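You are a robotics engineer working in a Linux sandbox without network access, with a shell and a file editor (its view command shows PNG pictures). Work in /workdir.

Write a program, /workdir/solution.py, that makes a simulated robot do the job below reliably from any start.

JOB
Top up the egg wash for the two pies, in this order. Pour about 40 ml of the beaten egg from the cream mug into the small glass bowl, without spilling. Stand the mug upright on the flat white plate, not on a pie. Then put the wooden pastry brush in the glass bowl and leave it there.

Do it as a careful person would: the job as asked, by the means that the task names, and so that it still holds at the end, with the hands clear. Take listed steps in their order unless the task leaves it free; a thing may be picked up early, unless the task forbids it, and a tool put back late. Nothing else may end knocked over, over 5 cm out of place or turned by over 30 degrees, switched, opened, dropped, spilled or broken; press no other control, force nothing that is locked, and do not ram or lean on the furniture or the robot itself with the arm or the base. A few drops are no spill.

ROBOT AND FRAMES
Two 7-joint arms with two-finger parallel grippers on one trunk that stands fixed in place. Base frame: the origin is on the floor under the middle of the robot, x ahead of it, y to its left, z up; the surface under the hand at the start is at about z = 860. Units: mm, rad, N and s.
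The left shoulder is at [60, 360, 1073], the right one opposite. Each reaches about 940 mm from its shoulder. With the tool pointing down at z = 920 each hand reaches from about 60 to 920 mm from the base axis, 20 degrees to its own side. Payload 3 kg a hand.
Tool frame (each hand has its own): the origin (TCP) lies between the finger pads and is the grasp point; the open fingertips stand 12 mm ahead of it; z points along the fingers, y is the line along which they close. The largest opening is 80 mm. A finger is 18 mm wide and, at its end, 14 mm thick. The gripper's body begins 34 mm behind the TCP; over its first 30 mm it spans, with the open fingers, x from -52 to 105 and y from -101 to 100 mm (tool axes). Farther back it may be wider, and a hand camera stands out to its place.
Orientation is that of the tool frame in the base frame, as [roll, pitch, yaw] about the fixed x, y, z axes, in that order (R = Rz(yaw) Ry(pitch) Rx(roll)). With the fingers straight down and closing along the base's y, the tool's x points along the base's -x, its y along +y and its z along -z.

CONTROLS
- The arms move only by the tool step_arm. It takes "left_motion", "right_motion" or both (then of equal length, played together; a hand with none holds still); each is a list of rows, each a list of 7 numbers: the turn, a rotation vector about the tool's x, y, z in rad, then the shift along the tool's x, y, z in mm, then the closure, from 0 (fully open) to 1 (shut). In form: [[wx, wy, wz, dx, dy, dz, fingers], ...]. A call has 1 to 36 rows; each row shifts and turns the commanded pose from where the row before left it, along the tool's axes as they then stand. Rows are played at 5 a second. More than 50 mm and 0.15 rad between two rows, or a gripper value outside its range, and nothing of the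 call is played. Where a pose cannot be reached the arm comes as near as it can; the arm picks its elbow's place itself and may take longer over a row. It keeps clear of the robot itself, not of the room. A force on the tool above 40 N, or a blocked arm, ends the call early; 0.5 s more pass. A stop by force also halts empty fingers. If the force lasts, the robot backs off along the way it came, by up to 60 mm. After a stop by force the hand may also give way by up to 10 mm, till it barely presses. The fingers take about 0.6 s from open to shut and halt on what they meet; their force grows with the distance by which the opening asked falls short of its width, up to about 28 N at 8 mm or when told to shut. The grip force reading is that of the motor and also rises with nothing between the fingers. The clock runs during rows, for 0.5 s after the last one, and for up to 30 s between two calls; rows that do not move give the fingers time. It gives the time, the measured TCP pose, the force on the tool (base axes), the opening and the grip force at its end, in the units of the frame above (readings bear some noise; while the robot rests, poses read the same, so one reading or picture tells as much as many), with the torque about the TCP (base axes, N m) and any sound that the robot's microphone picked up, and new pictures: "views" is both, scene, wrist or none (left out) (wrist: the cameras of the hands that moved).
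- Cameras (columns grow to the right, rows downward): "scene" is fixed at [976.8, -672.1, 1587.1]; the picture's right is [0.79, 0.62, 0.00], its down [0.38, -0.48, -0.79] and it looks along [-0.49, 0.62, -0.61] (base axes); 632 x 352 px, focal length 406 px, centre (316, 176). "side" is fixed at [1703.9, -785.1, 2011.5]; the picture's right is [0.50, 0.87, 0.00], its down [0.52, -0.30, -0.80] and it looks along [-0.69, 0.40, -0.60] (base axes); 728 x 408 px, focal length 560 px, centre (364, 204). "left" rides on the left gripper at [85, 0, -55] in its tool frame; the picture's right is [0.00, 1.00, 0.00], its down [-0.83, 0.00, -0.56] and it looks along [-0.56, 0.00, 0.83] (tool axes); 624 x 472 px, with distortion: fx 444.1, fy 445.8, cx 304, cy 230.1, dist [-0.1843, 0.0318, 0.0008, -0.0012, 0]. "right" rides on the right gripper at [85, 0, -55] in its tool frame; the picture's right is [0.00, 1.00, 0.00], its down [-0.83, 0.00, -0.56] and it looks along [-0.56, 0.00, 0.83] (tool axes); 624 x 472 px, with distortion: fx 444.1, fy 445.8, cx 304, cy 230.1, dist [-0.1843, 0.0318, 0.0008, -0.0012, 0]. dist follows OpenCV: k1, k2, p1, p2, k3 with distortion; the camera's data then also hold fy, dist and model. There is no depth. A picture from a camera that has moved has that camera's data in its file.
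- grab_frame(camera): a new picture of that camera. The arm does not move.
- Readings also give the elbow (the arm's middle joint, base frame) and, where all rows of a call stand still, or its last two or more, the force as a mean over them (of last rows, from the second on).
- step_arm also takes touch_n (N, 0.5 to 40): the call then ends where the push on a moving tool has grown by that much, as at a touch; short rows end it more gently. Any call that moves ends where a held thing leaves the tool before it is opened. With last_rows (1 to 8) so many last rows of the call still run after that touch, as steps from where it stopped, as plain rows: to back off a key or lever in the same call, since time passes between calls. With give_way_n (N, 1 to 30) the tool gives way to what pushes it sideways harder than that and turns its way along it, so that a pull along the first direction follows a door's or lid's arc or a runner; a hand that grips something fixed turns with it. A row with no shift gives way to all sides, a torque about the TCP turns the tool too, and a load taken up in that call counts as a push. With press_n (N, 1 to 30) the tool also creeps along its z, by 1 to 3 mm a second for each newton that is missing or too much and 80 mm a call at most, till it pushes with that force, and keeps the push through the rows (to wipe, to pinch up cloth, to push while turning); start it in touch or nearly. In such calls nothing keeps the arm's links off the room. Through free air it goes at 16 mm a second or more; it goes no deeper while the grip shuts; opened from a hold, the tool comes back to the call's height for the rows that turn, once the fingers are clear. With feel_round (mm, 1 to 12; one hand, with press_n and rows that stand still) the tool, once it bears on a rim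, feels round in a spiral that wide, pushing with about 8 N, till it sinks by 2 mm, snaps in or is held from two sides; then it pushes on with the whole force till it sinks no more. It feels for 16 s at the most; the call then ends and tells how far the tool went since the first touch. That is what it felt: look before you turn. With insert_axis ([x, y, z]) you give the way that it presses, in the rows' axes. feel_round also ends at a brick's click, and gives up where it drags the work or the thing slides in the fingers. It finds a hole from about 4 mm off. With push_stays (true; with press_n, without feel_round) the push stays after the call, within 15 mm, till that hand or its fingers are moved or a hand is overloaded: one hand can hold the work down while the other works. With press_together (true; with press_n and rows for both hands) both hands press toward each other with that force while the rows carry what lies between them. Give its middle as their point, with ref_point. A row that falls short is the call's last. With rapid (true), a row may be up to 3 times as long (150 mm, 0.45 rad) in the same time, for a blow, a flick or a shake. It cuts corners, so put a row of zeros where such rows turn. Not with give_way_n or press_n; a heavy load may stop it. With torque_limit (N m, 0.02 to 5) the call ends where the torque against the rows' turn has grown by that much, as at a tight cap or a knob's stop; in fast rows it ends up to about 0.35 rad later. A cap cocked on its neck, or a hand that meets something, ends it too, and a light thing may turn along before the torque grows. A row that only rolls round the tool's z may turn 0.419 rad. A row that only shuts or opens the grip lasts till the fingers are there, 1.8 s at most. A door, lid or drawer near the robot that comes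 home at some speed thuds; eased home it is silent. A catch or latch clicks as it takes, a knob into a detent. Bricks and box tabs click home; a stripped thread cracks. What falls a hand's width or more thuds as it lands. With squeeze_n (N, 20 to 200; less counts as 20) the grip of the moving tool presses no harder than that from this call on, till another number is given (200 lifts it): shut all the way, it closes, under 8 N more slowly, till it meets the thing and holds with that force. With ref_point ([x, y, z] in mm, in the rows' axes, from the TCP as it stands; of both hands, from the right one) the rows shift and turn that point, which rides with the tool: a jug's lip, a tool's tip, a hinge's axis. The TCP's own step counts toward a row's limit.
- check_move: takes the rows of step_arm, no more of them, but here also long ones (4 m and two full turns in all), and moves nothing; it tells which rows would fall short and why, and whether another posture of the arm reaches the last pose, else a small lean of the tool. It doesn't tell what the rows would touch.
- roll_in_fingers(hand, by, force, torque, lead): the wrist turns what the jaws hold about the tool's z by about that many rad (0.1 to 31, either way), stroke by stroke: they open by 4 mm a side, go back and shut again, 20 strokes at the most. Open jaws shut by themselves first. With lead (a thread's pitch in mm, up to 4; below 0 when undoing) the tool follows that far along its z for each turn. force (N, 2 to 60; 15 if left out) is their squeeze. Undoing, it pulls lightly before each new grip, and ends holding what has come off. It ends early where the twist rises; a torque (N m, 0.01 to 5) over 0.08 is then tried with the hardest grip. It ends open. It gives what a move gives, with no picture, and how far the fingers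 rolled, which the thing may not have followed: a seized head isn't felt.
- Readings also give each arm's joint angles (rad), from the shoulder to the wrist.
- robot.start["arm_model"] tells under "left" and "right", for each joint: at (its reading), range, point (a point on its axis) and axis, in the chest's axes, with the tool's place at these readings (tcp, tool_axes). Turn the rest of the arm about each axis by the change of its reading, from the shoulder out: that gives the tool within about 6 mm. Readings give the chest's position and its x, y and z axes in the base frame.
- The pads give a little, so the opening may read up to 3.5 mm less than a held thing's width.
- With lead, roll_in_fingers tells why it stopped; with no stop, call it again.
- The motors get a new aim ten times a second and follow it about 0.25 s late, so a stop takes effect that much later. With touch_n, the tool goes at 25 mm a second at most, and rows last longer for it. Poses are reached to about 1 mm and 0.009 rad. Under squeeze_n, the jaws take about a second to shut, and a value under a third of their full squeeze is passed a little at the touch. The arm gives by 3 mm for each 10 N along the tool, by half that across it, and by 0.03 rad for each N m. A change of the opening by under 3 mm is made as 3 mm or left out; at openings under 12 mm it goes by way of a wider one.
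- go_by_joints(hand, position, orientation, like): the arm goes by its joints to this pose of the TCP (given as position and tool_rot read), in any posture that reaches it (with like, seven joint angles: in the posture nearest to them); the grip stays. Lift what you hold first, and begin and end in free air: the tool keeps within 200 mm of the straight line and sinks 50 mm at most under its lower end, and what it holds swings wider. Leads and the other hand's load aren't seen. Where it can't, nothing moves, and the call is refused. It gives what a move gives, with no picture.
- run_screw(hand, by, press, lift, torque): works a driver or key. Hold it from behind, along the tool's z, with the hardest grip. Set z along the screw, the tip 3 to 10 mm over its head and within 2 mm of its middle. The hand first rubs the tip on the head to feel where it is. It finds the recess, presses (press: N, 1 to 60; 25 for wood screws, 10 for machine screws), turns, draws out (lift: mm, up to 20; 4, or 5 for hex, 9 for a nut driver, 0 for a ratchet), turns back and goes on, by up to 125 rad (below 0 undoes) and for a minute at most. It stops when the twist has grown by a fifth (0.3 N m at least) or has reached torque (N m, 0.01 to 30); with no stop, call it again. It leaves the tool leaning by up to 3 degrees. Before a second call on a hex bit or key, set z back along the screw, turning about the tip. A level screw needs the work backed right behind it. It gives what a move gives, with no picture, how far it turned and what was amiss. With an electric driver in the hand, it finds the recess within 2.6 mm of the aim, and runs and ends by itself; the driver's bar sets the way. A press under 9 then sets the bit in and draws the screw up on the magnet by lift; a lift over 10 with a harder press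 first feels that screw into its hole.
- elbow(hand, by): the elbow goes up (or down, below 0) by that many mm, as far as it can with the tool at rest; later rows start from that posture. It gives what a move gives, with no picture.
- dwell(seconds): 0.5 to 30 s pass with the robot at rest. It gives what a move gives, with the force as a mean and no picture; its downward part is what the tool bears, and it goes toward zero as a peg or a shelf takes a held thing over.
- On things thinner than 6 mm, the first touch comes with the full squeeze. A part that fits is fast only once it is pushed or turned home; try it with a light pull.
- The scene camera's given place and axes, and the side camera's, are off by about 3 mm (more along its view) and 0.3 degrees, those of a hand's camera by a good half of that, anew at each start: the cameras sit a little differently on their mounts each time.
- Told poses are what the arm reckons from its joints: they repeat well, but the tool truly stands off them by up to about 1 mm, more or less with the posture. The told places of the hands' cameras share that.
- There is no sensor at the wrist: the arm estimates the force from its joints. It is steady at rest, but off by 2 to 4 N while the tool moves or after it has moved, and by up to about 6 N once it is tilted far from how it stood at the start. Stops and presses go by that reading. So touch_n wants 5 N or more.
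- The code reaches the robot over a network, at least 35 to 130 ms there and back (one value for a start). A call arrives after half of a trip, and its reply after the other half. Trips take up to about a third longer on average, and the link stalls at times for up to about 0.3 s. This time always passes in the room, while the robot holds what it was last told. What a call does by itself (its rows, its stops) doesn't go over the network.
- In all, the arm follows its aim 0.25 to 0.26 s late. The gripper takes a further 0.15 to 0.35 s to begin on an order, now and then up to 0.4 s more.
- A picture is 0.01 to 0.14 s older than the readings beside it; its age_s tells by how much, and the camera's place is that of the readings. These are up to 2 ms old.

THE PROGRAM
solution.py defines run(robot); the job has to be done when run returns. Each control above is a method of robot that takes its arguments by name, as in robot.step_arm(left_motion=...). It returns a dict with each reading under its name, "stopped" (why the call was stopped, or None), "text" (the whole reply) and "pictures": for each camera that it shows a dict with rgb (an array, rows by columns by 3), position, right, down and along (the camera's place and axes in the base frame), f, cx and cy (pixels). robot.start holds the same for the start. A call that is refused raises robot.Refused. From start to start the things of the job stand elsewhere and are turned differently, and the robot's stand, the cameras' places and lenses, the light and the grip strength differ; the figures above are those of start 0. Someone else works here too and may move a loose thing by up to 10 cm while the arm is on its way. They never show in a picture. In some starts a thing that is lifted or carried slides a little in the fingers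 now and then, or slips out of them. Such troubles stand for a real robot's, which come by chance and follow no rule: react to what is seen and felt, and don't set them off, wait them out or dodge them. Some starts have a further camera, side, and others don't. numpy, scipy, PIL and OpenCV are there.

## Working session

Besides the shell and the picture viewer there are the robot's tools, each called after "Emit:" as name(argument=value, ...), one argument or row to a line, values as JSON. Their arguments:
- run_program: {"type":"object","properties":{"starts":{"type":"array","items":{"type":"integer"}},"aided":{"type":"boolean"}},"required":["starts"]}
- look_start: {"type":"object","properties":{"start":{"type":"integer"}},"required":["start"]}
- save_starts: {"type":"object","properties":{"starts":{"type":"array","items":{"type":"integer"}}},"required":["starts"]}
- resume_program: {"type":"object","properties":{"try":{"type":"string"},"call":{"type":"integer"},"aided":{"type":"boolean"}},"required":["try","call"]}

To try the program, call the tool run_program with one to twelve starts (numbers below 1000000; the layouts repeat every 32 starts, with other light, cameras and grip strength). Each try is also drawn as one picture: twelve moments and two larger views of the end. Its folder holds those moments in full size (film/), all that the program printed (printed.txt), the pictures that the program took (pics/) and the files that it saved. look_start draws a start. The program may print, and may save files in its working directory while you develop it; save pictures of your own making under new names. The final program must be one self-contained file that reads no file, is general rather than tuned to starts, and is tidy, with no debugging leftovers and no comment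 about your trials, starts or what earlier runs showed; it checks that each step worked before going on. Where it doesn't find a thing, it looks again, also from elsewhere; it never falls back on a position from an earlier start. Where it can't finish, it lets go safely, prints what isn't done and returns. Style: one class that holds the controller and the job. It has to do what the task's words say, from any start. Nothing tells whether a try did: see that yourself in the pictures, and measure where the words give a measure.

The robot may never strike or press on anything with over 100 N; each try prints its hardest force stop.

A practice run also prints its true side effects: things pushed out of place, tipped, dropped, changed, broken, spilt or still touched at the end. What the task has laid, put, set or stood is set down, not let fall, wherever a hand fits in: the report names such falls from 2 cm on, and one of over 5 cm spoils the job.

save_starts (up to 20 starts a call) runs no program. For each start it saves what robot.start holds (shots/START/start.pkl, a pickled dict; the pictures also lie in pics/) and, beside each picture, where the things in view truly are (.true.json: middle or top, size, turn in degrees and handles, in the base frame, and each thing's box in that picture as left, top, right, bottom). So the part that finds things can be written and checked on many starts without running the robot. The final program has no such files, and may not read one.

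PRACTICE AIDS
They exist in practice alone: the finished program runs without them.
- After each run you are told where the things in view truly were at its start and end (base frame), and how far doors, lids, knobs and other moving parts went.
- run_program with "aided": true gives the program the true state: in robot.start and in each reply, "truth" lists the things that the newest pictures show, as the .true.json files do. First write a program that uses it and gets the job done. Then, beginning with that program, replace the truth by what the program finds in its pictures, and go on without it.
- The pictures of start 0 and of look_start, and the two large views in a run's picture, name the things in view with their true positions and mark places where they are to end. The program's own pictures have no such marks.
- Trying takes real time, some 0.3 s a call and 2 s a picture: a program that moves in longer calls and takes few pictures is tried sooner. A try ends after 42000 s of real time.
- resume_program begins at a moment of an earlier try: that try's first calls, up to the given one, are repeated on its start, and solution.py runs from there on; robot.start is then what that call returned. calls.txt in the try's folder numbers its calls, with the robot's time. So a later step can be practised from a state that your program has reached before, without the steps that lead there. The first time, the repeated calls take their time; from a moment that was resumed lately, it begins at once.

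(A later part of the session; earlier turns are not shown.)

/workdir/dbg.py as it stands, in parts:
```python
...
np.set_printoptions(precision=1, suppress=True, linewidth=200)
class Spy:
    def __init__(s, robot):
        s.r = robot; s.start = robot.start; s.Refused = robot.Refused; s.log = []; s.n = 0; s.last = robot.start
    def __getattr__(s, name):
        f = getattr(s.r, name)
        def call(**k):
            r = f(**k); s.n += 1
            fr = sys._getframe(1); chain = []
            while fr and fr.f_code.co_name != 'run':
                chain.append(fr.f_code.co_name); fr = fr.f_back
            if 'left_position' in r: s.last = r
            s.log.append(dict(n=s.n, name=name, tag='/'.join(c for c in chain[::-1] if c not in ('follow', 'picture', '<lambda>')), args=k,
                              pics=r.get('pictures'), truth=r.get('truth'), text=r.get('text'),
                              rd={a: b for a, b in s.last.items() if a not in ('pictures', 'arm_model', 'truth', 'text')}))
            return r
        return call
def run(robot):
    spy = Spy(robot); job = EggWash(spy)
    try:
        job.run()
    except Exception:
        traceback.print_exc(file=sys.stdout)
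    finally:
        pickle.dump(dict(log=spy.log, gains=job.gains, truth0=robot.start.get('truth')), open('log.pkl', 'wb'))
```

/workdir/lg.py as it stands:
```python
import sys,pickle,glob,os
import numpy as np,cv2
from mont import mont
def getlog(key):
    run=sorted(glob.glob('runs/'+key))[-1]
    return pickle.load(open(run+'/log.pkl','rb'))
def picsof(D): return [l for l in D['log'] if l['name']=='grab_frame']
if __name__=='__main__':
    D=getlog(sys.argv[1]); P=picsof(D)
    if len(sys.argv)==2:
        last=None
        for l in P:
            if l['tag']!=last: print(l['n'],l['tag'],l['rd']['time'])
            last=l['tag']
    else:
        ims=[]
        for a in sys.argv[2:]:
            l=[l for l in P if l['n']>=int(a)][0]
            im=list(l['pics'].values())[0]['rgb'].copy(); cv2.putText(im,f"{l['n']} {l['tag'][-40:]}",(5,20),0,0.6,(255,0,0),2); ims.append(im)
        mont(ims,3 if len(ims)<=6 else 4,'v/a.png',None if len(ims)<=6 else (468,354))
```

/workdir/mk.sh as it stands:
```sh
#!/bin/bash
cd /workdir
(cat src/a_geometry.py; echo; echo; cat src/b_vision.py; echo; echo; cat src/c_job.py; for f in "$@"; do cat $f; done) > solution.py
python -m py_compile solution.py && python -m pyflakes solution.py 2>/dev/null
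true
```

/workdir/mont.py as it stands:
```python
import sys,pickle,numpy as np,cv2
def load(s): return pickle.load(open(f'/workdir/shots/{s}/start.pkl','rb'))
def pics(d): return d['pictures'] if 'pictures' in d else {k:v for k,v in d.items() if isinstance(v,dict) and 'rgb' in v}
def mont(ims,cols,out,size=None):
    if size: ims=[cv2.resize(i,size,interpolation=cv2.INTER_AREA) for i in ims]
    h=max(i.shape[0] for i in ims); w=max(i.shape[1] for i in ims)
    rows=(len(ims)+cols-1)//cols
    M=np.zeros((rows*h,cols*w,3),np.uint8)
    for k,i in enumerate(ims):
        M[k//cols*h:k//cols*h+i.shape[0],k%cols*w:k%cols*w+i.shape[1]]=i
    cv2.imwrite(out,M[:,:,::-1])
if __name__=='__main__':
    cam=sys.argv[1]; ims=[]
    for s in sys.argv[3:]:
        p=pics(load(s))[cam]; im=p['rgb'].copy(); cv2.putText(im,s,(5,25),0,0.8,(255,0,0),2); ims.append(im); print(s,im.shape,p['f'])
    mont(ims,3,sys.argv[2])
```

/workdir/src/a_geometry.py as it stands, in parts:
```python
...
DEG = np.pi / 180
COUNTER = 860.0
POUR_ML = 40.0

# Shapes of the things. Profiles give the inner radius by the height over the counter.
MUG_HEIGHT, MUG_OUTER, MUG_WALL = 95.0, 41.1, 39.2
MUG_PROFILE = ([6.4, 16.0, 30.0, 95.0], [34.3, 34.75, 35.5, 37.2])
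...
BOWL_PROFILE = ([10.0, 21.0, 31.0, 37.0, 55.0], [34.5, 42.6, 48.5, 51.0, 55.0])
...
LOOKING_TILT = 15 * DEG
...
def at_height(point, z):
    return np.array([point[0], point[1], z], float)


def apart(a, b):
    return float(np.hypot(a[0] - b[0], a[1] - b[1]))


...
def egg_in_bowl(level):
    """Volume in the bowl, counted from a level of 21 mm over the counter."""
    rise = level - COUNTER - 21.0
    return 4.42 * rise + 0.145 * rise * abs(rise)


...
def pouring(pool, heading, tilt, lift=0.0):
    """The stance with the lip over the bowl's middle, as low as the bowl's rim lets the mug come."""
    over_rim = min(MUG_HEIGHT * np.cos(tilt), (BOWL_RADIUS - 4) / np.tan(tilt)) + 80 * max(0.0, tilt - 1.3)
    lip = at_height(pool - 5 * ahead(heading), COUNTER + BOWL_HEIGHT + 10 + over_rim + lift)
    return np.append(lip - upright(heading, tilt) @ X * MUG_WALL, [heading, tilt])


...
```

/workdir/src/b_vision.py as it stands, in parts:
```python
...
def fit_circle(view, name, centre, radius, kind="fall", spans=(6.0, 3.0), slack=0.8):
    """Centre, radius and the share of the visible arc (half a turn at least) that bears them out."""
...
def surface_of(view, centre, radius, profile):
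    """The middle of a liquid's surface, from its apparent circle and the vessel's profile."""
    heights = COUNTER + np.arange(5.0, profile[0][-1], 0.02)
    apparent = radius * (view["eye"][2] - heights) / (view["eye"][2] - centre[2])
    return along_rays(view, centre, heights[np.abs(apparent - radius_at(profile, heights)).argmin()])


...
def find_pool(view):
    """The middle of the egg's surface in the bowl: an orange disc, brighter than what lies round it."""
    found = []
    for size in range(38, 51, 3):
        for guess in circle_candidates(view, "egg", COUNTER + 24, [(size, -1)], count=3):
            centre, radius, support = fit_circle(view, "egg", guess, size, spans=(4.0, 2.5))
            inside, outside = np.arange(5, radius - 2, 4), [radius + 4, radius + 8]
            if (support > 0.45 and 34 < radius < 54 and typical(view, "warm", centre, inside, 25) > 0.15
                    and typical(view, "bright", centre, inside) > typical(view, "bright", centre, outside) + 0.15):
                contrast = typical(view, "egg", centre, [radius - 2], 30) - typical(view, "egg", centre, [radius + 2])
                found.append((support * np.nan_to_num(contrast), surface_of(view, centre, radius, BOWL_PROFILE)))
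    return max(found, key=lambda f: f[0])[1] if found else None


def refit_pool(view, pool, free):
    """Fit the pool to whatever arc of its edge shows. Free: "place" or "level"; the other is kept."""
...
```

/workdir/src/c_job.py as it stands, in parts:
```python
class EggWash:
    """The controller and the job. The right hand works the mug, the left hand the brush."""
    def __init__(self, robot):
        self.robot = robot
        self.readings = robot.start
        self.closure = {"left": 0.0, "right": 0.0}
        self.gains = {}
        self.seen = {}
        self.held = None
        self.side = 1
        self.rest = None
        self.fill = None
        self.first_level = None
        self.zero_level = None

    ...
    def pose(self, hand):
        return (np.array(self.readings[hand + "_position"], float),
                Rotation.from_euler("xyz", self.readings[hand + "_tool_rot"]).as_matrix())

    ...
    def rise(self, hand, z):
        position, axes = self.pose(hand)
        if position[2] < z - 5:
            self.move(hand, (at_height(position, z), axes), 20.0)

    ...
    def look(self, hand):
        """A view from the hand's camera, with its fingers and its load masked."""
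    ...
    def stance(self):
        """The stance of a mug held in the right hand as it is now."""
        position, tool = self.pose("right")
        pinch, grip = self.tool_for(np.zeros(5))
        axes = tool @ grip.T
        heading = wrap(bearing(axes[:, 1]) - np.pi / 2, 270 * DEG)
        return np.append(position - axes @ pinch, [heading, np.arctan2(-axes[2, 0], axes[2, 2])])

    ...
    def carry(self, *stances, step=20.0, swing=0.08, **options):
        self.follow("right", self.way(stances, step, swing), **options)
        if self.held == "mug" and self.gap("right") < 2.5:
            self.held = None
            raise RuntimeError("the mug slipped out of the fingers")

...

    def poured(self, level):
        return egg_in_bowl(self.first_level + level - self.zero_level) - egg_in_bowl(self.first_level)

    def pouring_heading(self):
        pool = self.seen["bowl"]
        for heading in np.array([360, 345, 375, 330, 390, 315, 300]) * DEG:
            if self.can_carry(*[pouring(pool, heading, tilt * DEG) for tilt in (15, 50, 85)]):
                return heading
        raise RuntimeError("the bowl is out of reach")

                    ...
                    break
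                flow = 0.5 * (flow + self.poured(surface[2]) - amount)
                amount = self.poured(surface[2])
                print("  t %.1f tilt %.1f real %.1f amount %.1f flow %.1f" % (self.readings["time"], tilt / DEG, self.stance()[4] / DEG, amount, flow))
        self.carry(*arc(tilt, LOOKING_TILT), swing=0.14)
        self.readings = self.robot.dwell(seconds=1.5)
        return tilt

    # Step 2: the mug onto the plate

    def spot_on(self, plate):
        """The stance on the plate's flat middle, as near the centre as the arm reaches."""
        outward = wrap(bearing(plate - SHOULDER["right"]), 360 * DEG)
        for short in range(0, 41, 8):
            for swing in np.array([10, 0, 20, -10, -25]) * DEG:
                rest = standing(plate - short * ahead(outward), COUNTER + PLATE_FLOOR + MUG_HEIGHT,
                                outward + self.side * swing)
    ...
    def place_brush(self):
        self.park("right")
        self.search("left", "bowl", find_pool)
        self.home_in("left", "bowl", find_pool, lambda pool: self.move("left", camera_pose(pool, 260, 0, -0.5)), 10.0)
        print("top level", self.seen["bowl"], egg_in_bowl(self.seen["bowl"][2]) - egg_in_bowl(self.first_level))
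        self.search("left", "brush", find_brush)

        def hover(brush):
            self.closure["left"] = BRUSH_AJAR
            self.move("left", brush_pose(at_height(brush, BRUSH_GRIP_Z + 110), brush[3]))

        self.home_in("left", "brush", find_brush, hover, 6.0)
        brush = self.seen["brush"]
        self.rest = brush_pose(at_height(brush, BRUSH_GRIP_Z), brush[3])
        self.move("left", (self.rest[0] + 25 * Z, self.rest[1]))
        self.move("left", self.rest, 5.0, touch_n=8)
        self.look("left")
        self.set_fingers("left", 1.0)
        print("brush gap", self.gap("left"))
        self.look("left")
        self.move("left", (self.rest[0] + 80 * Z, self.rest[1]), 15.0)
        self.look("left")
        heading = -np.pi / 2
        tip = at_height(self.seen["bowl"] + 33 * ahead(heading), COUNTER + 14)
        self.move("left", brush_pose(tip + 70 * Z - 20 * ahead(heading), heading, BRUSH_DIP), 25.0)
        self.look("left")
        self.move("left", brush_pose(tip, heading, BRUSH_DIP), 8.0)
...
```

View /workdir/v/a.png

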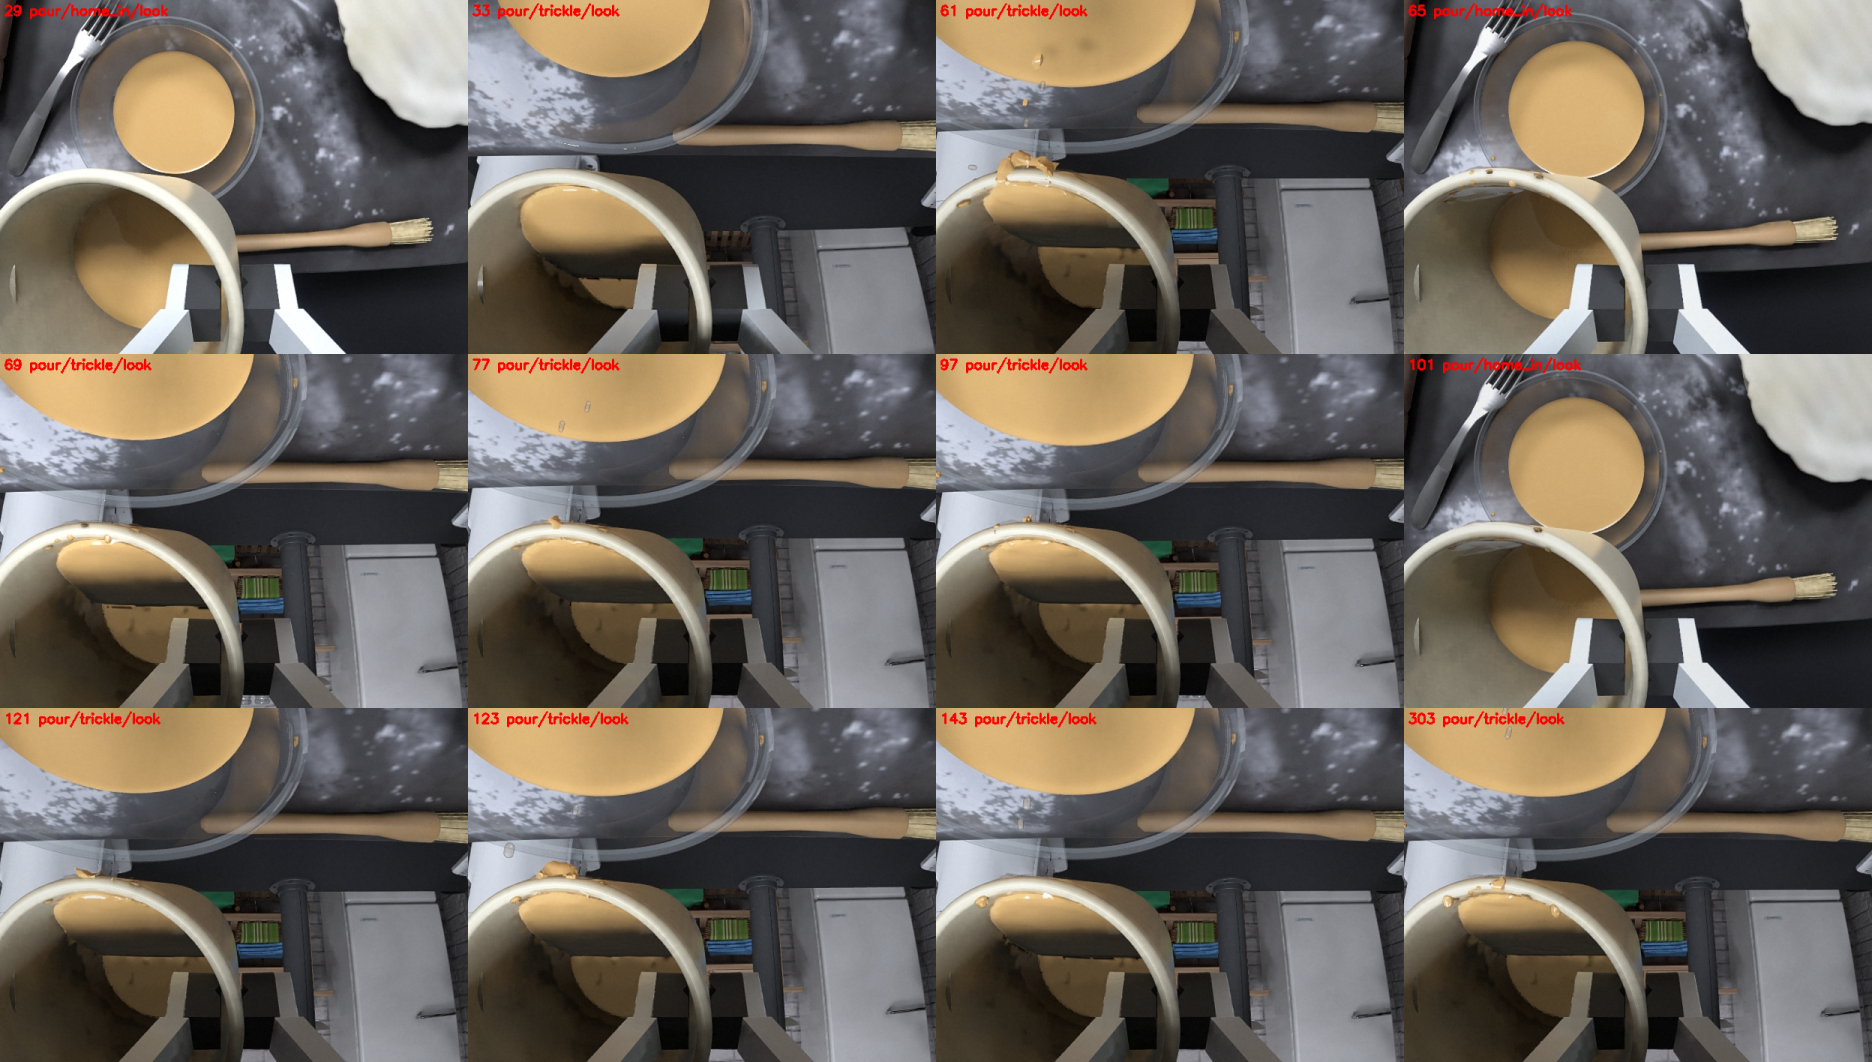

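```bash
cd /workdir; cat > dev.py <<'E'
import pickle,glob,sys,time
exec(open('/workdir/src/a_geometry.py').read()+'\n'+open('/workdir/src/b_vision.py').read()+'\n'+open('/workdir/src/c_job.py').read())
from lg import getlog,picsof
from mont import mont
np.set_printoptions(precision=2,suppress=True,linewidth=200)
class Fake:
    def __init__(s,l): s.start=l['rd']; s.l=l
    def grab_frame(s,camera): return {'pictures':s.l['pics']}
def jobat(D,l,held=None,side=1):
    j=EggWash(Fake(l)); j.gains=D['gains']; j.held=held; j.side=side; return j
def handof(l): return list(l['pics'])[0]
def tr(l,name):
    for t in l['truth'] or []:
        if t['name']==name: return t
E
cat > t1.py <<'E'
from dev import *
D=getlog('013_start3')
for l in picsof(D):
    if handof(l)=='right' and l['tag'] in('pour/home_in/look','pour/rim_shift'):
        v=jobat(D,l,'mug',-1).look('right'); p=find_pool(v)
        c,r,s=fit_circle(v,'egg',at_height(p,887),46,spans=(4,2.5))
        c2,r2,s2=fit_circle(v,'bright',at_height(p,915),57,spans=(3,2))
        print(l['n'],l['rd']['time'],l['pics']['right'].get('age_s'),v['eye'],p,'r %.2f %.2f'%(r,s),c2,'rim %.2f %.2f'%(r2,s2))
E
python t1.py
```

```text
29 35.2 0.077 [ 387.5  128.3 1111.4] [370.19 166.86 880.82] r 41.36 0.94 [370.37 166.63 915.  ] rim 58.84 0.87
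30 35.2 0.096 [ 387.3  128.2 1111.3] [370.14 166.69 880.78] r 41.32 0.95 [370.36 166.43 915.  ] rim 58.77 0.87
65 59.2 0.103 [ 384.7  127.5 1110.8] [370.68 166.64 887.24] r 46.33 0.95 [370.7  166.52 915.  ] rim 58.80 0.86
66 59.2 0.098 [ 384.9  127.5 1111. ] [370.37 166.61 887.26] r 46.35 0.95 [370.44 166.54 915.  ] rim 58.85 0.87
81 73.9 0.098 [ 385.6  128.1 1110.8] [370.89 166.75 886.56] r 46.29 0.95 [370.48 166.12 915.  ] rim 58.66 0.86
82 73.9 0.083 [ 385.6  128.1 1110.8] [370.39 166.46 887.28] r 46.35 0.95 [370.46 166.39 915.  ] rim 58.79 0.86
101 90.3 0.104 [ 384.7  128.3 1111.5] [370.66 166.26 886.8 ] r 46.42 0.97 [370.4 166.6 915. ] rim 58.82 0.87
102 90.3 0.089 [ 384.9  128.2 1111.4] [370.62 166.27 886.84] r 46.43 0.96 [370.37 166.55 915.  ] rim 58.81 0.87
127 109.6 0.088 [ 385.   128.  1112.2] [370.16 166.77 887.5 ] r 46.54 0.96 [370.23 166.71 915.  ] rim 58.90 0.86
128 109.6 0.1 [ 385.2  128.  1112.1] [370.19 166.81 887.5 ] r 46.54 0.95 [370.29 166.75 915.  ] rim 58.87 0.86
147 126.1 0.072 [ 384.5  128.4 1111.7] [370.75 166.81 887.1 ] r 46.57 0.95 [370.43 166.35 915.  ] rim 58.88 0.86
148 126.1 0.101 [ 384.4  128.5 1111.7] [370.54 166.76 887.26] r 46.54 0.96 [370.4  166.47 915.  ] rim 58.85 0.89
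207 204.8 0.089 [ 387.7  129.  1110.6] [370.54 166.28 887.12] r 46.52 0.96 [370.41 166.45 915.  ] rim 58.78 0.85
208 204.8 0.078 [ 387.9  129.9 1110.8] [370.29 166.59 887.52] r 46.55 0.95 [370.38 166.53 915.  ] rim 58.83 0.86
237 225.6 0.084 [ 384.   126.7 1111.7] [370.65 166.23 887.06] r 46.65 0.96 [370.37 166.57 915.  ] rim 58.89 0.87
238 225.6 0.093 [ 384.   126.8 1111.8] [370.34 166.58 887.6 ] r 46.60 0.97 [370.44 166.5  915.  ] rim 58.84 0.87
259 242.9 0.089 [ 384.8  127.8 1112.3] [370.67 167.24 887.04] r 46.67 0.94 [370.27 166.58 915.  ] rim 58.85 0.87
260 242.9 0.101 [ 384.8  127.9 1112.2] [370.57 167.19 887.18] r 46.65 0.95 [370.27 166.65 915.  ] rim 58.83 0.87
281 260.6 0.099 [ 384.6  128.3 1112.3] [370.43 167.21 887.38] r 46.72 0.96 [370.21 166.84 915.  ] rim 58.88 0.87
282 260.6 0.095 [ 384.6  128.4 1112.3] [370.7  166.2  886.92] r 46.70 0.95 [370.28 166.65 915.  ] rim 58.87 0.87
307 279.8 0.074 [ 384.4  128.5 1111.1] [370.21 166.47 887.64] r 46.67 0.95 [370.27 166.39 915.  ] rim 58.76 0.86
308 279.8 0.089 [ 384.7  129.4 1111.7] [370.37 166.63 887.72] r 46.72 0.95 [370.44 166.56 915.  ] rim 58.85 0.86
```

```bash
cd /workdir; python - <<'E'
s=open('src/b_vision.py').read()
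s=s.replace('''found.append((support * np.nan_to_num(contrast), surface_of(view, centre, radius, BOWL_PROFILE)))
    return max(found, key=lambda f: f[0])[1] if found else None
''','''found.append((support * np.nan_to_num(contrast), centre, radius))
    if not found:
        return None
    _, centre, radius = max(found, key=lambda f: f[0])
    centre, radius, _ = fit_circle(view, "egg", centre, radius, spans=(4.0, 2.5, 2.5))
    return surface_of(view, centre, radius, BOWL_PROFILE)
''')
open('src/b_vision.py','w').write(s)
s=open('src/c_job.py').read()
a=s.index('    def poured(self, level)'); b=s.index('    def pouring_heading')
s=s[:a]+'''    def poured(self, level):
        return egg_in_bowl(level) - egg_in_bowl(self.first_level)

'''+s[b:]
a=s.index('            pool = self.seen["bowl"]\n            if self.zero_level'); b=s.index('    # Step 2')
s=s[:a]+'''            if self.level_error is None:
                self.level_error = self.seen["bowl"][2] - self.first_level
            pool = self.seen["bowl"] - Z * self.level_error
            note("pool", pool, self.poured(pool[2]), self.level_error, self.fill)
            if self.poured(pool[2]) > POUR_ML - 4:
                print(f"Poured {self.poured(pool[2]):.0f} ml.")
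                return
            tilt = self.trickle(pool, heading, tilt) - 3 * DEG
        raise RuntimeError("too little egg has reached the bowl")

    def trickle(self, pool, heading, tilt):
        """Tip the mug on from this tilt in small steps, watching the egg rise. Returns the last tilt."""
        def arc(start, end):
            return [pouring(pool, heading, t) for t in np.linspace(start, end, 7)[1:]]

        self.carry(*arc(LOOKING_TILT, tilt))
        self.readings = self.robot.dwell(seconds=1.0)
        surface = refit_pool(self.look("right"), pool, "place")
        note("base", surface, tilt / DEG)
        if surface is not None and apart(surface, pool) < 10:
            amount = self.poured(surface[2])
            while amount < POUR_ML - RUN_ON_ML and tilt < 88 * DEG:
                tilt += np.clip((POUR_ML - amount) / 20, 0.4, 1.0) * DEG
                self.carry(pouring(pool, heading, tilt))
                surface = refit_pool(self.look("right"), surface, "level")
                if surface is None:
                    break
                amount = self.poured(surface[2] - RIPPLE)
                note("  t %.1f tilt %.1f real %.1f amount %.1f" % (self.readings["time"], tilt / DEG, self.stance()[4] / DEG, amount))
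        self.carry(*arc(tilt, LOOKING_TILT), pouring(pool, heading, LOOKING_TILT, 15), swing=0.14)
        self.readings = self.robot.dwell(seconds=1.5)
        return tilt

'''+s[b:]
s=s.replace('self.zero_level = None','self.level_error = None')
for k in ('"rim"','"end"','"top level"','"brush gap"'): s=s.replace('print('+k,'note('+k)
open('src/c_job.py','w').write(s)
s=open('src/a_geometry.py').read()
s=s.replace('POUR_ML = 40.0\n','''POUR_ML = 40.0
RUN_ON_ML = 4.0  # still reaches the bowl while the mug tips back
RIPPLE = 1.2  # the surface looks this much higher while egg is falling into it
''')
open('src/a_geometry.py','w').write(s)
s=open('dbg.py').read()
s=s.replace('class Spy:','''NOTES = open('notes.txt', 'w')
def note(*a): print(SPY[0].n, *a, file=NOTES, flush=True)
SPY = []
class Spy:''').replace('job = EggWash(spy)','job = EggWash(spy); SPY.append(spy)')
open('dbg.py','w').write(s)
E
./mk.sh dbg.py
cat > ev.py <<'E'
"""events by truth: moved things, in-hand pose"""
from dev import *
for run in sorted(glob.glob('runs/'+sys.argv[1]+'_*')):
    D=pickle.load(open(run+'/log.pkl','rb')); last={t['name']:(0,np.array(t['centre'])) for t in D['truth0'] or []}
    print('==',run)
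    ref={}
    for l in picsof(D):
        for t in l['truth'] or []:
            n=t['name']; c=np.array(t['centre'])
            if n=='meat pie': continue
            hand={'mug':'right','pastry brush':'left'}.get(n)
            inhand=hand and l['rd'][hand+'_grasp_force']>8 and l['rd'][hand+'_finger_gap']>2
            if inhand:
                p,R=jobat(D,l).pose(hand); loc=R.T@(c-p)
                if n not in ref: ref[n]=loc
                elif np.linalg.norm(loc-ref[n])>(6 if n=='mug' else 3): print('  slide',l['n'],l['tag'],n,loc-ref[n],t['tilt'],l['rd'][hand+'_finger_gap']); ref[n]=loc
                last.pop(n,None)
            else:
                ref.pop(n,None)
                if n in last and np.linalg.norm(last[n][1]-c)>6: print('  moved',last[n][0],l['n'],l['tag'],n,c-last[n][1],t['yaw'])
                last[n]=(l['n'],c)
    N=open(run+'/notes.txt').read().splitlines()
    for i,x in enumerate(N):
        if ' pool ' in x or 'top level' in x: 
            pr=[y for y in N[max(0,i-2):i] if 'amount' in y]
            print('  ',x[:110],pr[-1][-32:] if pr else '')
E
```

```text
(no output)
```

Emit:
run_program(
  starts=[13,14,15,16,17,18,19,20,21,22],
  aided=true,
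)

```text
start 13: the program ran to its end; ended at 143 s after 126 calls; force stops 0; side effects: none; picture: runs/014_start13/film.png
truly, at the start (base frame, mm): mug middle [378.0, -313.0, 907.0], turned 144.0 degrees; glass bowl middle [471.0, 117.0, 887.0], turned 90.0 degrees; side plate middle [830.0, -150.0, 870.0], turned -7.0 degrees; pastry brush middle [371.0, 1.0, 869.0], turned -87.0 degrees; meat pie middle [547.0, -292.0, 881.0], turned 90.0 degrees; rolling pin middle [659.0, 230.0, 881.0], turned -15.0 degrees; fork middle [491.0, 209.0, 866.0], turned -38.0 degrees; meat pie middle [548.0, -72.0, 881.0], turned 90.0 degrees; flour bag middle [627.0, -521.0, 946.0], turned 134.0 degrees
truly, at the end (base frame, mm): mug middle [838.0, -164.0, 914.0], turned -72.0 degrees; glass bowl middle [472.0, 117.0, 887.0], turned 90.0 degrees; side plate middle [830.0, -150.0, 870.0], turned -7.0 degrees; pastry brush middle [472.0, 165.0, 919.0], turned -90.0 degrees; flour bag middle [627.0, -521.0, 946.0], turned 134.0 degrees; meat pie middle [547.0, -292.0, 881.0], turned 90.0 degrees; dough ball middle [588.0, -633.0, 884.0]
Poured 37 ml.
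All done.

start 14: the program ran to its end; ended at 123 s after 112 calls; force stops 0; side effects: none; picture: runs/014_start14/film.png
truly, at the start (base frame, mm): mug middle [371.0, -286.0, 907.0], turned -6.0 degrees; glass bowl middle [471.0, 117.0, 887.0], turned 90.0 degrees; side plate middle [850.0, -63.0, 870.0], turned -31.0 degrees; pastry brush middle [371.0, 1.0, 869.0], turned -87.0 degrees; meat pie middle [547.0, -292.0, 881.0], turned 90.0 degrees; rolling pin middle [659.0, 230.0, 881.0], turned -15.0 degrees; meat pie middle [548.0, -72.0, 881.0], turned 90.0 degrees; fork middle [491.0, 209.0, 866.0], turned -38.0 degrees; flour bag middle [627.0, -521.0, 946.0], turned 134.0 degrees
truly, at the end (base frame, mm): mug middle [847.0, -48.0, 914.0], turned 110.0 degrees; glass bowl middle [471.0, 116.0, 887.0], turned 90.0 degrees; side plate middle [850.0, -63.0, 870.0], turned -31.0 degrees; pastry brush middle [468.0, 163.0, 919.0], turned -88.0 degrees; flour bag middle [627.0, -521.0, 946.0], turned 134.0 degrees; meat pie middle [547.0, -292.0, 881.0], turned 90.0 degrees; dough ball middle [588.0, -633.0, 884.0]
Poured 42 ml.
All done.

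start 15: the program ran to its end; ended at 114 s after 110 calls; force stops 0; side effects: none; picture: runs/014_start15/film.png
truly, at the start (base frame, mm): mug middle [333.0, -270.0, 907.0], turned 37.0 degrees; glass bowl middle [421.0, 117.0, 887.0], turned 90.0 degrees; side plate middle [754.0, -186.0, 870.0], turned 108.0 degrees; pastry brush middle [321.0, 1.0, 869.0], turned -87.0 degrees; meat pie middle [497.0, -292.0, 881.0], turned 90.0 degrees; rolling pin middle [609.0, 230.0, 881.0], turned -15.0 degrees; flour bag middle [577.0, -521.0, 946.0], turned 134.0 degrees; fork middle [441.0, 209.0, 866.0], turned -38.0 degrees; meat pie middle [498.0, -72.0, 881.0], turned 90.0 degrees; pastry trimmings middle [662.0, -606.0, 876.0]
truly, at the end (base frame, mm): mug middle [750.0, -171.0, 914.0], turned 112.0 degrees; glass bowl middle [421.0, 117.0, 887.0], turned 90.0 degrees; side plate middle [754.0, -186.0, 870.0], turned 107.0 degrees; pastry brush middle [421.0, 165.0, 919.0], turned -90.0 degrees; flour bag middle [577.0, -521.0, 946.0], turned 134.0 degrees; meat pie middle [497.0, -292.0, 881.0], turned 90.0 degrees; dough ball middle [538.0, -633.0, 884.0]; frying pan middle [671.0, 545.0, 903.0], turned 70.0 degrees; fork middle [441.0, 209.0, 866.0], turned -38.0 degrees
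truly, parts that move: top baking unit drawer slides from 0 (shut) to 453 (open) mm: 0 at the start, 0 to 0 on the way, 0 at the end
Poured 37 ml.
All done.

start 16: the program ran to its end; ended at 120 s after 112 calls; force stops 0; side effects: mug is still touched; picture: runs/014_start16/film.png
truly, at the start (base frame, mm): mug middle [383.0, -198.0, 907.0], turned -73.0 degrees; glass bowl middle [471.0, 117.0, 887.0], turned 90.0 degrees; side plate middle [799.0, -87.0, 870.0], turned -109.0 degrees; pastry brush middle [371.0, 1.0, 869.0], turned -87.0 degrees; meat pie middle [547.0, -292.0, 881.0], turned 90.0 degrees; fork middle [491.0, 209.0, 866.0], turned -38.0 degrees; rolling pin middle [659.0, 230.0, 881.0], turned -15.0 degrees; flour bag middle [627.0, -521.0, 946.0], turned 134.0 degrees; meat pie middle [548.0, -72.0, 881.0], turned 90.0 degrees; frying pan middle [721.0, 545.0, 903.0], turned 70.0 degrees; dough ball middle [588.0, -633.0, 884.0]
truly, at the end (base frame, mm): mug middle [371.0, -196.0, 910.0], turned -78.0 degrees; glass bowl middle [471.0, 117.0, 887.0], turned 90.0 degrees; side plate middle [799.0, -87.0, 870.0], turned -109.0 degrees; pastry brush middle [371.0, 1.0, 869.0], turned -87.0 degrees; meat pie middle [548.0, -72.0, 881.0], turned 90.0 degrees; meat pie middle [547.0, -292.0, 881.0], turned 90.0 degrees; fork middle [491.0, 209.0, 866.0], turned -38.0 degrees
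Trouble in pouring 40 ml of egg into the bowl: the fingers missed the mug's wall.
Poured 44 ml.
Trouble in standing the mug on the plate: something is in the way under the mug.
Traceback (most recent call last):
  File "solution.py", line 827, in run
    steps[0][1]()
    ~~~~~~~~~~~^^
  File "solution.py", line 765, in stand_mug
    self.set_mug_down(rest)
    ~~~~~~~~~~~~~~~~~^^^^^^
  File "solution.py", line 673, in set_mug_down
    raise RuntimeError("something is in the way under the mug")
RuntimeError: something is in the way under the mug

During handling of the above exception, another exception occurred:

Traceback (most recent call last):
  File "solution.py", line 866, in run
    job.run()
    ~~~~~~~^^
  File "solution.py", line 832, in run
    self.recover()
    ~~~~~~~~~~~~^^
  File "solution.py", line 815, in recover
    self.set_mug_down(self.rest)
    ~~~~~~~~~~~~~~~~~^^^^^^^^^^^
  File "solution.py", line 673, in set_mug_down
    raise RuntimeError("something is in the way under the mug")
RuntimeError: something is in the way under the mug

start 17: the program ran to its end; ended at 132 s after 130 calls; force stops 0; side effects: none; picture: runs/014_start17/film.png
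truly, at the start (base frame, mm): mug middle [271.0, -208.0, 907.0], turned 178.0 degrees; glass bowl middle [371.0, 117.0, 887.0], turned 90.0 degrees; side plate middle [764.0, -22.0, 870.0], turned -38.0 degrees; pastry brush middle [271.0, 1.0, 869.0], turned -87.0 degrees; rolling pin middle [559.0, 230.0, 881.0], turned -15.0 degrees; meat pie middle [447.0, -292.0, 881.0], turned 90.0 degrees; fork middle [391.0, 209.0, 866.0], turned -38.0 degrees; meat pie middle [448.0, -72.0, 881.0], turned 90.0 degrees; flour bag middle [527.0, -521.0, 946.0], turned 134.0 degrees; frying pan middle [621.0, 545.0, 903.0], turned 70.0 degrees
truly, at the end (base frame, mm): mug middle [773.0, -30.0, 914.0], turned -62.0 degrees; glass bowl middle [372.0, 117.0, 887.0], turned 91.0 degrees; side plate middle [764.0, -22.0, 870.0], turned -38.0 degrees; pastry brush middle [370.0, 164.0, 919.0], turned -90.0 degrees; flour bag middle [527.0, -521.0, 946.0], turned 134.0 degrees; meat pie middle [447.0, -292.0, 881.0], turned 90.0 degrees; frying pan middle [621.0, 545.0, 903.0], turned 70.0 degrees; dough ball middle [488.0, -633.0, 884.0]; fork middle [391.0, 209.0, 866.0], turned -38.0 degrees
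Poured 36 ml.
All done.

start 18: the program ran to its end; ended at 119 s after 120 calls; force stops 0; side effects: none; picture: runs/014_start18/film.png
truly, at the start (base frame, mm): mug middle [372.0, -235.0, 907.0], turned 173.0 degrees; glass bowl middle [471.0, 117.0, 887.0], turned 90.0 degrees; side plate middle [910.0, -13.0, 870.0], turned -174.0 degrees; pastry brush middle [371.0, 1.0, 869.0], turned -87.0 degrees; rolling pin middle [659.0, 230.0, 881.0], turned -15.0 degrees; meat pie middle [547.0, -292.0, 881.0], turned 90.0 degrees; fork middle [491.0, 209.0, 866.0], turned -38.0 degrees; meat pie middle [548.0, -72.0, 881.0], turned 90.0 degrees; flour bag middle [627.0, -521.0, 946.0], turned 134.0 degrees; frying pan middle [721.0, 545.0, 903.0], turned 70.0 degrees
truly, at the end (base frame, mm): mug middle [910.0, -23.0, 914.0], turned -66.0 degrees; glass bowl middle [471.0, 117.0, 887.0], turned 90.0 degrees; side plate middle [910.0, -13.0, 870.0], turned -174.0 degrees; pastry brush middle [468.0, 164.0, 919.0], turned -87.0 degrees; flour bag middle [627.0, -521.0, 946.0], turned 134.0 degrees; meat pie middle [547.0, -292.0, 881.0], turned 90.0 degrees; dough ball middle [588.0, -633.0, 884.0]
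Poured 38 ml.
All done.

start 19: the program ran to its end; ended at 120 s after 106 calls; force stops 0; side effects: none; picture: runs/014_start19/film.png
truly, at the start (base frame, mm): mug middle [340.0, -198.0, 907.0], turned 115.0 degrees; glass bowl middle [421.0, 117.0, 887.0], turned 90.0 degrees; side plate middle [845.0, -67.0, 870.0], turned -82.0 degrees; pastry brush middle [321.0, 1.0, 869.0], turned -87.0 degrees; meat pie middle [497.0, -292.0, 881.0], turned 90.0 degrees; fork middle [441.0, 209.0, 866.0], turned -38.0 degrees; rolling pin middle [609.0, 230.0, 881.0], turned -15.0 degrees; meat pie middle [498.0, -72.0, 881.0], turned 90.0 degrees; flour bag middle [577.0, -521.0, 946.0], turned 134.0 degrees; frying pan middle [671.0, 545.0, 903.0], turned 70.0 degrees
truly, at the end (base frame, mm): mug middle [854.0, -77.0, 914.0], turned -65.0 degrees; glass bowl middle [421.0, 111.0, 887.0], turned 90.0 degrees; side plate middle [845.0, -67.0, 870.0], turned -82.0 degrees; pastry brush middle [421.0, 157.0, 918.0], turned -90.0 degrees; flour bag middle [577.0, -521.0, 946.0], turned 134.0 degrees; meat pie middle [497.0, -292.0, 881.0], turned 90.0 degrees; dough ball middle [538.0, -633.0, 884.0]; frying pan middle [671.0, 545.0, 903.0], turned 70.0 degrees; fork middle [441.0, 209.0, 866.0], turned -38.0 degrees
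Poured 42 ml.
All done.

start 20: the program ran to its end; ended at 119 s after 116 calls; force stops 0; side effects: none; picture: runs/014_start20/film.png
truly, at the start (base frame, mm): mug middle [386.0, -179.0, 907.0], turned 62.0 degrees; glass bowl middle [471.0, 167.0, 887.0], turned 90.0 degrees; side plate middle [914.0, -20.0, 870.0], turned 12.0 degrees; pastry brush middle [371.0, 51.0, 869.0], turned -87.0 degrees; meat pie middle [547.0, -242.0, 881.0], turned 90.0 degrees; fork middle [491.0, 259.0, 866.0], turned -38.0 degrees; meat pie middle [548.0, -22.0, 881.0], turned 90.0 degrees; rolling pin middle [659.0, 280.0, 881.0], turned -15.0 degrees; flour bag middle [627.0, -471.0, 946.0], turned 134.0 degrees
truly, at the end (base frame, mm): mug middle [914.0, -32.0, 914.0], turned -65.0 degrees; glass bowl middle [472.0, 167.0, 887.0], turned 90.0 degrees; side plate middle [914.0, -20.0, 870.0], turned 12.0 degrees; pastry brush middle [471.0, 215.0, 919.0], turned -90.0 degrees; flour bag middle [627.0, -471.0, 946.0], turned 134.0 degrees; meat pie middle [547.0, -242.0, 881.0], turned 90.0 degrees; dough ball middle [588.0, -583.0, 884.0]; fork middle [491.0, 259.0, 866.0], turned -38.0 degrees
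truly, parts that move: top baking unit drawer slides from 0 (shut) to 453 (open) mm: 0 at the start, 0 to 0 on the way, 0 at the end
Poured 38 ml.
All done.

start 21: the program ran to its end; ended at 122 s after 109 calls; force stops 0; side effects: none; picture: runs/014_start21/film.png
truly, at the start (base frame, mm): mug middle [377.0, -361.0, 907.0], turned -6.0 degrees; glass bowl middle [471.0, 117.0, 887.0], turned 90.0 degrees; side plate middle [897.0, -171.0, 870.0], turned -47.0 degrees; pastry brush middle [371.0, 1.0, 869.0], turned -87.0 degrees; rolling pin middle [659.0, 230.0, 881.0], turned -15.0 degrees; flour bag middle [627.0, -521.0, 946.0], turned 134.0 degrees; fork middle [491.0, 209.0, 866.0], turned -38.0 degrees; meat pie middle [547.0, -292.0, 881.0], turned 90.0 degrees; frying pan middle [721.0, 545.0, 903.0], turned 70.0 degrees; meat pie middle [548.0, -72.0, 881.0], turned 90.0 degrees; dough ball middle [588.0, -633.0, 884.0]; pastry trimmings middle [712.0, -606.0, 876.0]
truly, at the end (base frame, mm): mug middle [894.0, -156.0, 914.0], turned 101.0 degrees; glass bowl middle [472.0, 118.0, 887.0], turned 90.0 degrees; side plate middle [897.0, -171.0, 870.0], turned -47.0 degrees; pastry brush middle [471.0, 165.0, 919.0], turned -89.0 degrees; flour bag middle [627.0, -521.0, 946.0], turned 134.0 degrees; meat pie middle [547.0, -292.0, 881.0], turned 90.0 degrees; dough ball middle [588.0, -633.0, 884.0]
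truly, parts that move: second baking unit drawer slides from 0 (shut) to 453 (open) mm: 0 at the start, 0 to 0 on the way, 0 at the end
Poured 38 ml.
All done.

start 22: the program ran to its end; ended at 132 s after 112 calls; force stops 0; side effects: none; picture: runs/014_start22/film.png
truly, at the start (base frame, mm): mug middle [329.0, -279.0, 907.0], turned 164.0 degrees; glass bowl middle [421.0, 117.0, 887.0], turned 90.0 degrees; side plate middle [798.0, -97.0, 870.0], turned 18.0 degrees; pastry brush middle [321.0, 1.0, 869.0], turned -87.0 degrees; meat pie middle [497.0, -292.0, 881.0], turned 90.0 degrees; rolling pin middle [609.0, 230.0, 881.0], turned -15.0 degrees; meat pie middle [498.0, -72.0, 881.0], turned 90.0 degrees; fork middle [441.0, 209.0, 866.0], turned -38.0 degrees; flour bag middle [577.0, -521.0, 946.0], turned 134.0 degrees
truly, at the end (base frame, mm): mug middle [811.0, -108.0, 914.0], turned -61.0 degrees; glass bowl middle [422.0, 119.0, 887.0], turned 90.0 degrees; side plate middle [798.0, -97.0, 870.0], turned 18.0 degrees; pastry brush middle [420.0, 166.0, 919.0], turned -91.0 degrees; flour bag middle [577.0, -521.0, 946.0], turned 134.0 degrees; meat pie middle [497.0, -292.0, 881.0], turned 90.0 degrees; dough ball middle [538.0, -633.0, 884.0]; frying pan middle [671.0, 545.0, 903.0], turned 70.0 degrees; fork middle [441.0, 209.0, 866.0], turned -38.0 degrees
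Poured 41 ml.
All done.
```

```bash
cd /workdir; python ev.py 014; grep -v amount runs/014_start16/notes.txt; python - <<'E'
from dev import *
D=getlog('014_start16')
for l in D['log']:
    if l['name']=='step_arm' and ('take_mug' in l['tag'] or 'set_mug' in l['tag'] or 'stand' in l['tag']):
        r=l['rd']; print(l['n'],l['tag'][-30:],r['right_position'],r['right_ft_force'],r['right_finger_gap'],r['right_grasp_force'],r['stopped'])
    elif l['name']=='grab_frame' and 'trickle' not in l['tag']: print(l['n'],l['tag'],tr(l,'mug') and (tr(l,'mug')['centre'],tr(l,'mug')['tilt'],tr(l,'mug')['foot_top_z']))
E
```

```text
== runs/014_start13
   29 pool [471.6 113.5 879.7] 0.0 0.8400000000000318 95.50515553536488 
   67 pool [471.5 113.7 886.7] 35.92173599999821 0.8400000000000318 95.50515553536488  tilt 73.2 real 73.1 amount 37.1
   85 pool [471.4 113.7 886.9] 36.77560999999811 0.8400000000000318 95.50515553536488  tilt 72.7 real 72.9 amount 37.1
   105 top level [470.3 115.3 886.8] 36.40896799999845 
== runs/014_start14
   29 pool [472.7 117.9 880.3] 0.0 0.6999999999999318 88.01736482805113 
   71 pool [473.  117.8 888.1] 41.67181199999863 0.6999999999999318 88.01736482805113  tilt 76.0 real 75.9 amount 37.7
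   91 top level [470.6 116.9 887.9] 40.38181199999836 
== runs/014_start15
   29 pool [421.3 118.5 879.3] 0.0 1.1599999999999682 82.60130614651383 
   69 pool [421.6 118.4 886.7] 37.399123999998565 1.1599999999999682 82.60130614651383  tilt 76.1 real 76.3 amount 37.1
   89 top level [421.3 114.8 886.7] 37.641811999999035 
== runs/014_start16
  slide 59 pour/trickle/look mug [-2.37  1.14  6.15] 59 6.2
   54 pool [471.1 116.3 881.5] 0.0 -1.0 92.82264878547177 
   96 pool [470.9 116.3 889.2] 43.92991799999783 -1.0 92.82264878547177  tilt 75.5 real 75.7 amount 38.5
== runs/014_start17
  slide 125 place_brush/look pastry brush [ 1.03  0.06 -7.27] 18 11.6
   29 pool [369.7 116.1 880.2] 0.0 0.5199999999999818 106.18268729523695 
   69 pool [369.9 116.2 887.1] 35.80040199999886 0.5199999999999818 106.18268729523695  tilt 72.8 real 72.6 amount 38.1
   87 pool [370.1 116.1 887.2] 36.420751999999 0.5199999999999818 106.18268729523695  tilt 72.4 real 72.4 amount 38.1
   107 top level [368.  118.4 887.1] 36.04819399999863 
== runs/014_start18
  slide 115 place_brush/look pastry brush [ 0.8   0.2  -3.69] 24 11.7
   29 pool [471.6 118.1 880.4] 0.0 1.0600000000000591 106.73748474831324 
   69 pool [471.9 117.8 887.7] 38.48113999999794 1.0600000000000591 106.73748474831324  tilt 72.8 real 72.3 amount 36.2
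   99 top level [470.8 117.6 888.4] 43.3919559999985 
== runs/014_start19
   29 pool [421.1 117.1 881.4] 0.0 -0.36000000000001364 91.79769068719636 
   65 pool [421.1 117.4 888.8] 41.730959999998106 -0.36000000000001364 91.79769068719636  tilt 73.1 real 73.0 amount 37.3
   85 top level [420.6 115.2 888.9] 41.99870399999785 
== runs/014_start20
  slide 111 place_brush/look pastry brush [-0.3   0.86 -3.01] 29 12.0
   30 pool [472.6 168.1 880.5] 0.0 -0.01999999999998181 87.54550856023242 
   68 pool [472.8 167.7 887.7] 38.333455999998264 -0.01999999999998181 87.54550856023242  tilt 74.7 real 75.0 amount 36.4
   95 top level [473.8 166.7 887.6] 37.82580799999874 
== runs/014_start21
   29 pool [469.4 118.8 879.9] 0.0 0.8799999999999955 112.92722787162403 
   65 pool [469.7 118.6 887.2] 37.577433999998334 0.8799999999999955 112.92722787162403  tilt 69.6 real 69.7 amount 36.7
   88 top level [471.2 115.6 887.2] 38.07487399999857 
== runs/014_start22
   29 pool [423.9 115.5 879.7] 0.0 1.259999999999991 95.5840952997071 
   71 pool [424.1 115.6 887.5] 40.81725599999786 1.259999999999991 95.5840952997071  tilt 73.9 real 73.7 amount 36.2
   91 top level [420.9 114.7 888.1] 44.51956999999804 
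21 rim None
45 rim (array([ 0.9, -2.2, -3.6]), array([ -4.8, -14.4,   0. ]))
47 rim (array([ 4.2,  2. , -6.5]), array([-0.2, -1.7, -0. ]))
49 rim (array([ 4.8,  1.6, -7.8]), array([-0.1, -7.3,  0. ]))
54 rim (array([ 1.2, -0.1, -7.7]), array([-3.4, -4. ,  0. ]))
54 pool [471.1 116.3 881.5] 0.0 -1.0 92.82264878547177
57 base [471.5 116.2 881.5] 60.3629901026877
96 rim (array([ 1.1, -0. , -6.8]), array([-2.3, -2.9,  0. ]))
96 pool [470.9 116.3 889.2] 43.92991799999783 -1.0 92.82264878547177
101 rim (array([  1.6,   0.2, -11. ]), array([-4.3, -3.9,  0. ]))
3 pour/search/look ([383.0, -198.0, 907.0], 0, [860.0, 955.0])
5 pour/home_in/look ([383.0, -198.0, 907.0], 0, [860.0, 955.0])
10 pour/search/look ([383.0, -198.0, 907.0], 0, [860.0, 955.0])
12 pour/take_mug/search/move [397.6, -228.9, 1268.8] [0.3, 0.9, -0.2] 80.0 0.1 None
13 pour/take_mug/search/look ([383.0, -198.0, 907.0], 0, [860.0, 955.0])
14 pour/take_mug/home_in/move [413.4, -170.5, 1051.8] [-0.2, 0.3, -0.9] 80.0 0.1 None
15 pour/take_mug/home_in/look ([383.0, -198.0, 907.0], 0, [860.0, 955.0])
17 pour/take_mug/carry [372.0, -143.8, 1022.6] [-0.4, -0.2, 0.0] 30.2 0.1 None
18 pour/take_mug/look ([383.0, -198.0, 907.0], 0, [860.0, 955.0])
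19 pour/take_mug/carry [371.7, -144.4, 968.7] [-0.1, 0.4, 0.0] 30.2 0.0 None
20 pour/take_mug/carry [371.8, -144.2, 942.4] [-0.7, 0.1, -0.6] 30.2 0.2 None
21 pour/take_mug/rim_shift ([383.0, -198.0, 907.0], 0, [860.0, 955.0])
27 pour/search/look ([383.0, -198.0, 907.0], 0, [860.0, 955.0])
29 pour/home_in/look ([383.0, -198.0, 907.0], 0, [860.0, 955.0])
34 pour/search/look ([383.0, -198.0, 907.0], 0, [860.0, 955.0])
36 pour/take_mug/search/move [399.5, -183.0, 1186.7] [0.4, 1.1, -1.2] 79.8 0.0 None
37 pour/take_mug/search/look ([383.0, -198.0, 907.0], 0, [860.0, 955.0])
38 pour/take_mug/home_in/move [412.5, -169.8, 1051.4] [-0.1, -0.4, -0.2] 79.8 0.0 None
39 pour/take_mug/home_in/look ([383.0, -198.0, 907.0], 0, [860.0, 955.0])
41 pour/take_mug/carry [372.9, -144.1, 1022.9] [-0.7, -0.8, -1.1] 30.0 0.1 None
42 pour/take_mug/look ([383.0, -198.0, 907.0], 0, [860.0, 955.0])
43 pour/take_mug/carry [371.1, -143.3, 968.2] [0.3, -0.5, 0.3] 30.0 0.0 None
44 pour/take_mug/carry [371.4, -144.0, 943.2] [-0.4, -1.5, -0.9] 30.0 0.1 None
45 pour/take_mug/rim_shift ([383.0, -198.0, 907.0], 0, [860.0, 955.0])
46 pour/take_mug/set_fingers [371.2, -144.1, 943.7] [-1.0, -2.1, 1.0] 6.5 27.6 None
47 pour/take_mug/rim_shift ([376.0, -198.0, 908.0], 0, [860.0, 955.0])
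48 pour/take_mug/carry [372.6, -144.7, 1021.8] [0.3, 0.0, -4.6] 6.5 26.9 None
49 pour/take_mug/rim_shift ([376.0, -197.0, 985.0], 2, [934.0, 1035.0])
53 pour/home_in/look ([416.0, 128.0, 989.0], 13, [933.0, 1045.0])
54 pour/rim_shift ([416.0, 128.0, 989.0], 13, [933.0, 1045.0])
95 pour/home_in/look ([418.0, 131.0, 990.0], 13, [934.0, 1046.0])
96 pour/rim_shift ([418.0, 131.0, 990.0], 13, [934.0, 1046.0])
97 stand_mug/carry [428.6, 78.1, 1023.1] [0.0, 1.2, -3.2] 6.2 26.7 None
99 stand_mug/home_in/hover/carry [802.6, -126.7, 1022.4] [0.0, -0.1, -3.9] 6.2 27.0 None
100 stand_mug/home_in/look ([799.0, -73.0, 976.0], 6, [922.0, 1029.0])
101 stand_mug/rim_shift ([799.0, -73.0, 975.0], 6, [922.0, 1029.0])
103 stand_mug/set_mug_down/carry [806.8, -124.6, 970.4] [0.5, 0.6, -3.3] 6.2 26.9 None
104 stand_mug/set_mug_down/carry [806.5, -124.8, 962.6] [0.6, 0.8, -1.8] 6.2 26.7 stopped in row 4 (right hand): the force on the tool changed by as much as was asked; the commanded pose now lies on the row's line, as far along as the tool got
105 stand_mug/set_mug_down/carry [806.3, -125.3, 962.2] [0.4, 0.8, -1.7] 6.0 27.2 stopped in row 3 (right hand): the force on the tool changed by as much as was asked; the commanded pose now lies on the row's line, as far along as the tool got
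106 stand_mug/set_mug_down/carry [806.6, -124.6, 962.1] [0.8, 0.7, -1.7] 6.0 26.8 stopped in row 3 (right hand): the force on the tool changed by as much as was asked; the commanded pose now lies on the row's line, as far along as the tool got
109 recover/set_mug_down/carry [371.4, -143.7, 962.9] [-0.1, -0.9, -3.0] 6.0 26.6 None
110 recover/set_mug_down/carry [371.0, -143.3, 958.9] [0.4, -0.7, -3.2] 6.0 27.0 stopped in row 3 (right hand): the force on the tool changed by as much as was asked; the commanded pose now lies on the row's line, as far along as the tool got
111 recover/set_mug_down/carry [371.3, -143.1, 958.9] [0.2, -0.8, -3.1] 6.0 27.1 stopped in row 2 (right hand): the force on the tool changed by as much as was asked; the commanded pose now lies on the row's line, as far along as the tool got
112 recover/set_mug_down/carry [370.9, -142.9, 958.9] [0.1, -1.0, -3.1] 6.0 27.4 stopped in row 2 (right hand): the force on the tool changed by as much as was asked; the commanded pose now lies on the row's line, as far along as the tool got
```

```bash
cd /workdir; python lg.py 014_start16 21 47 49 54 96 101
```

```text
(no output)
```

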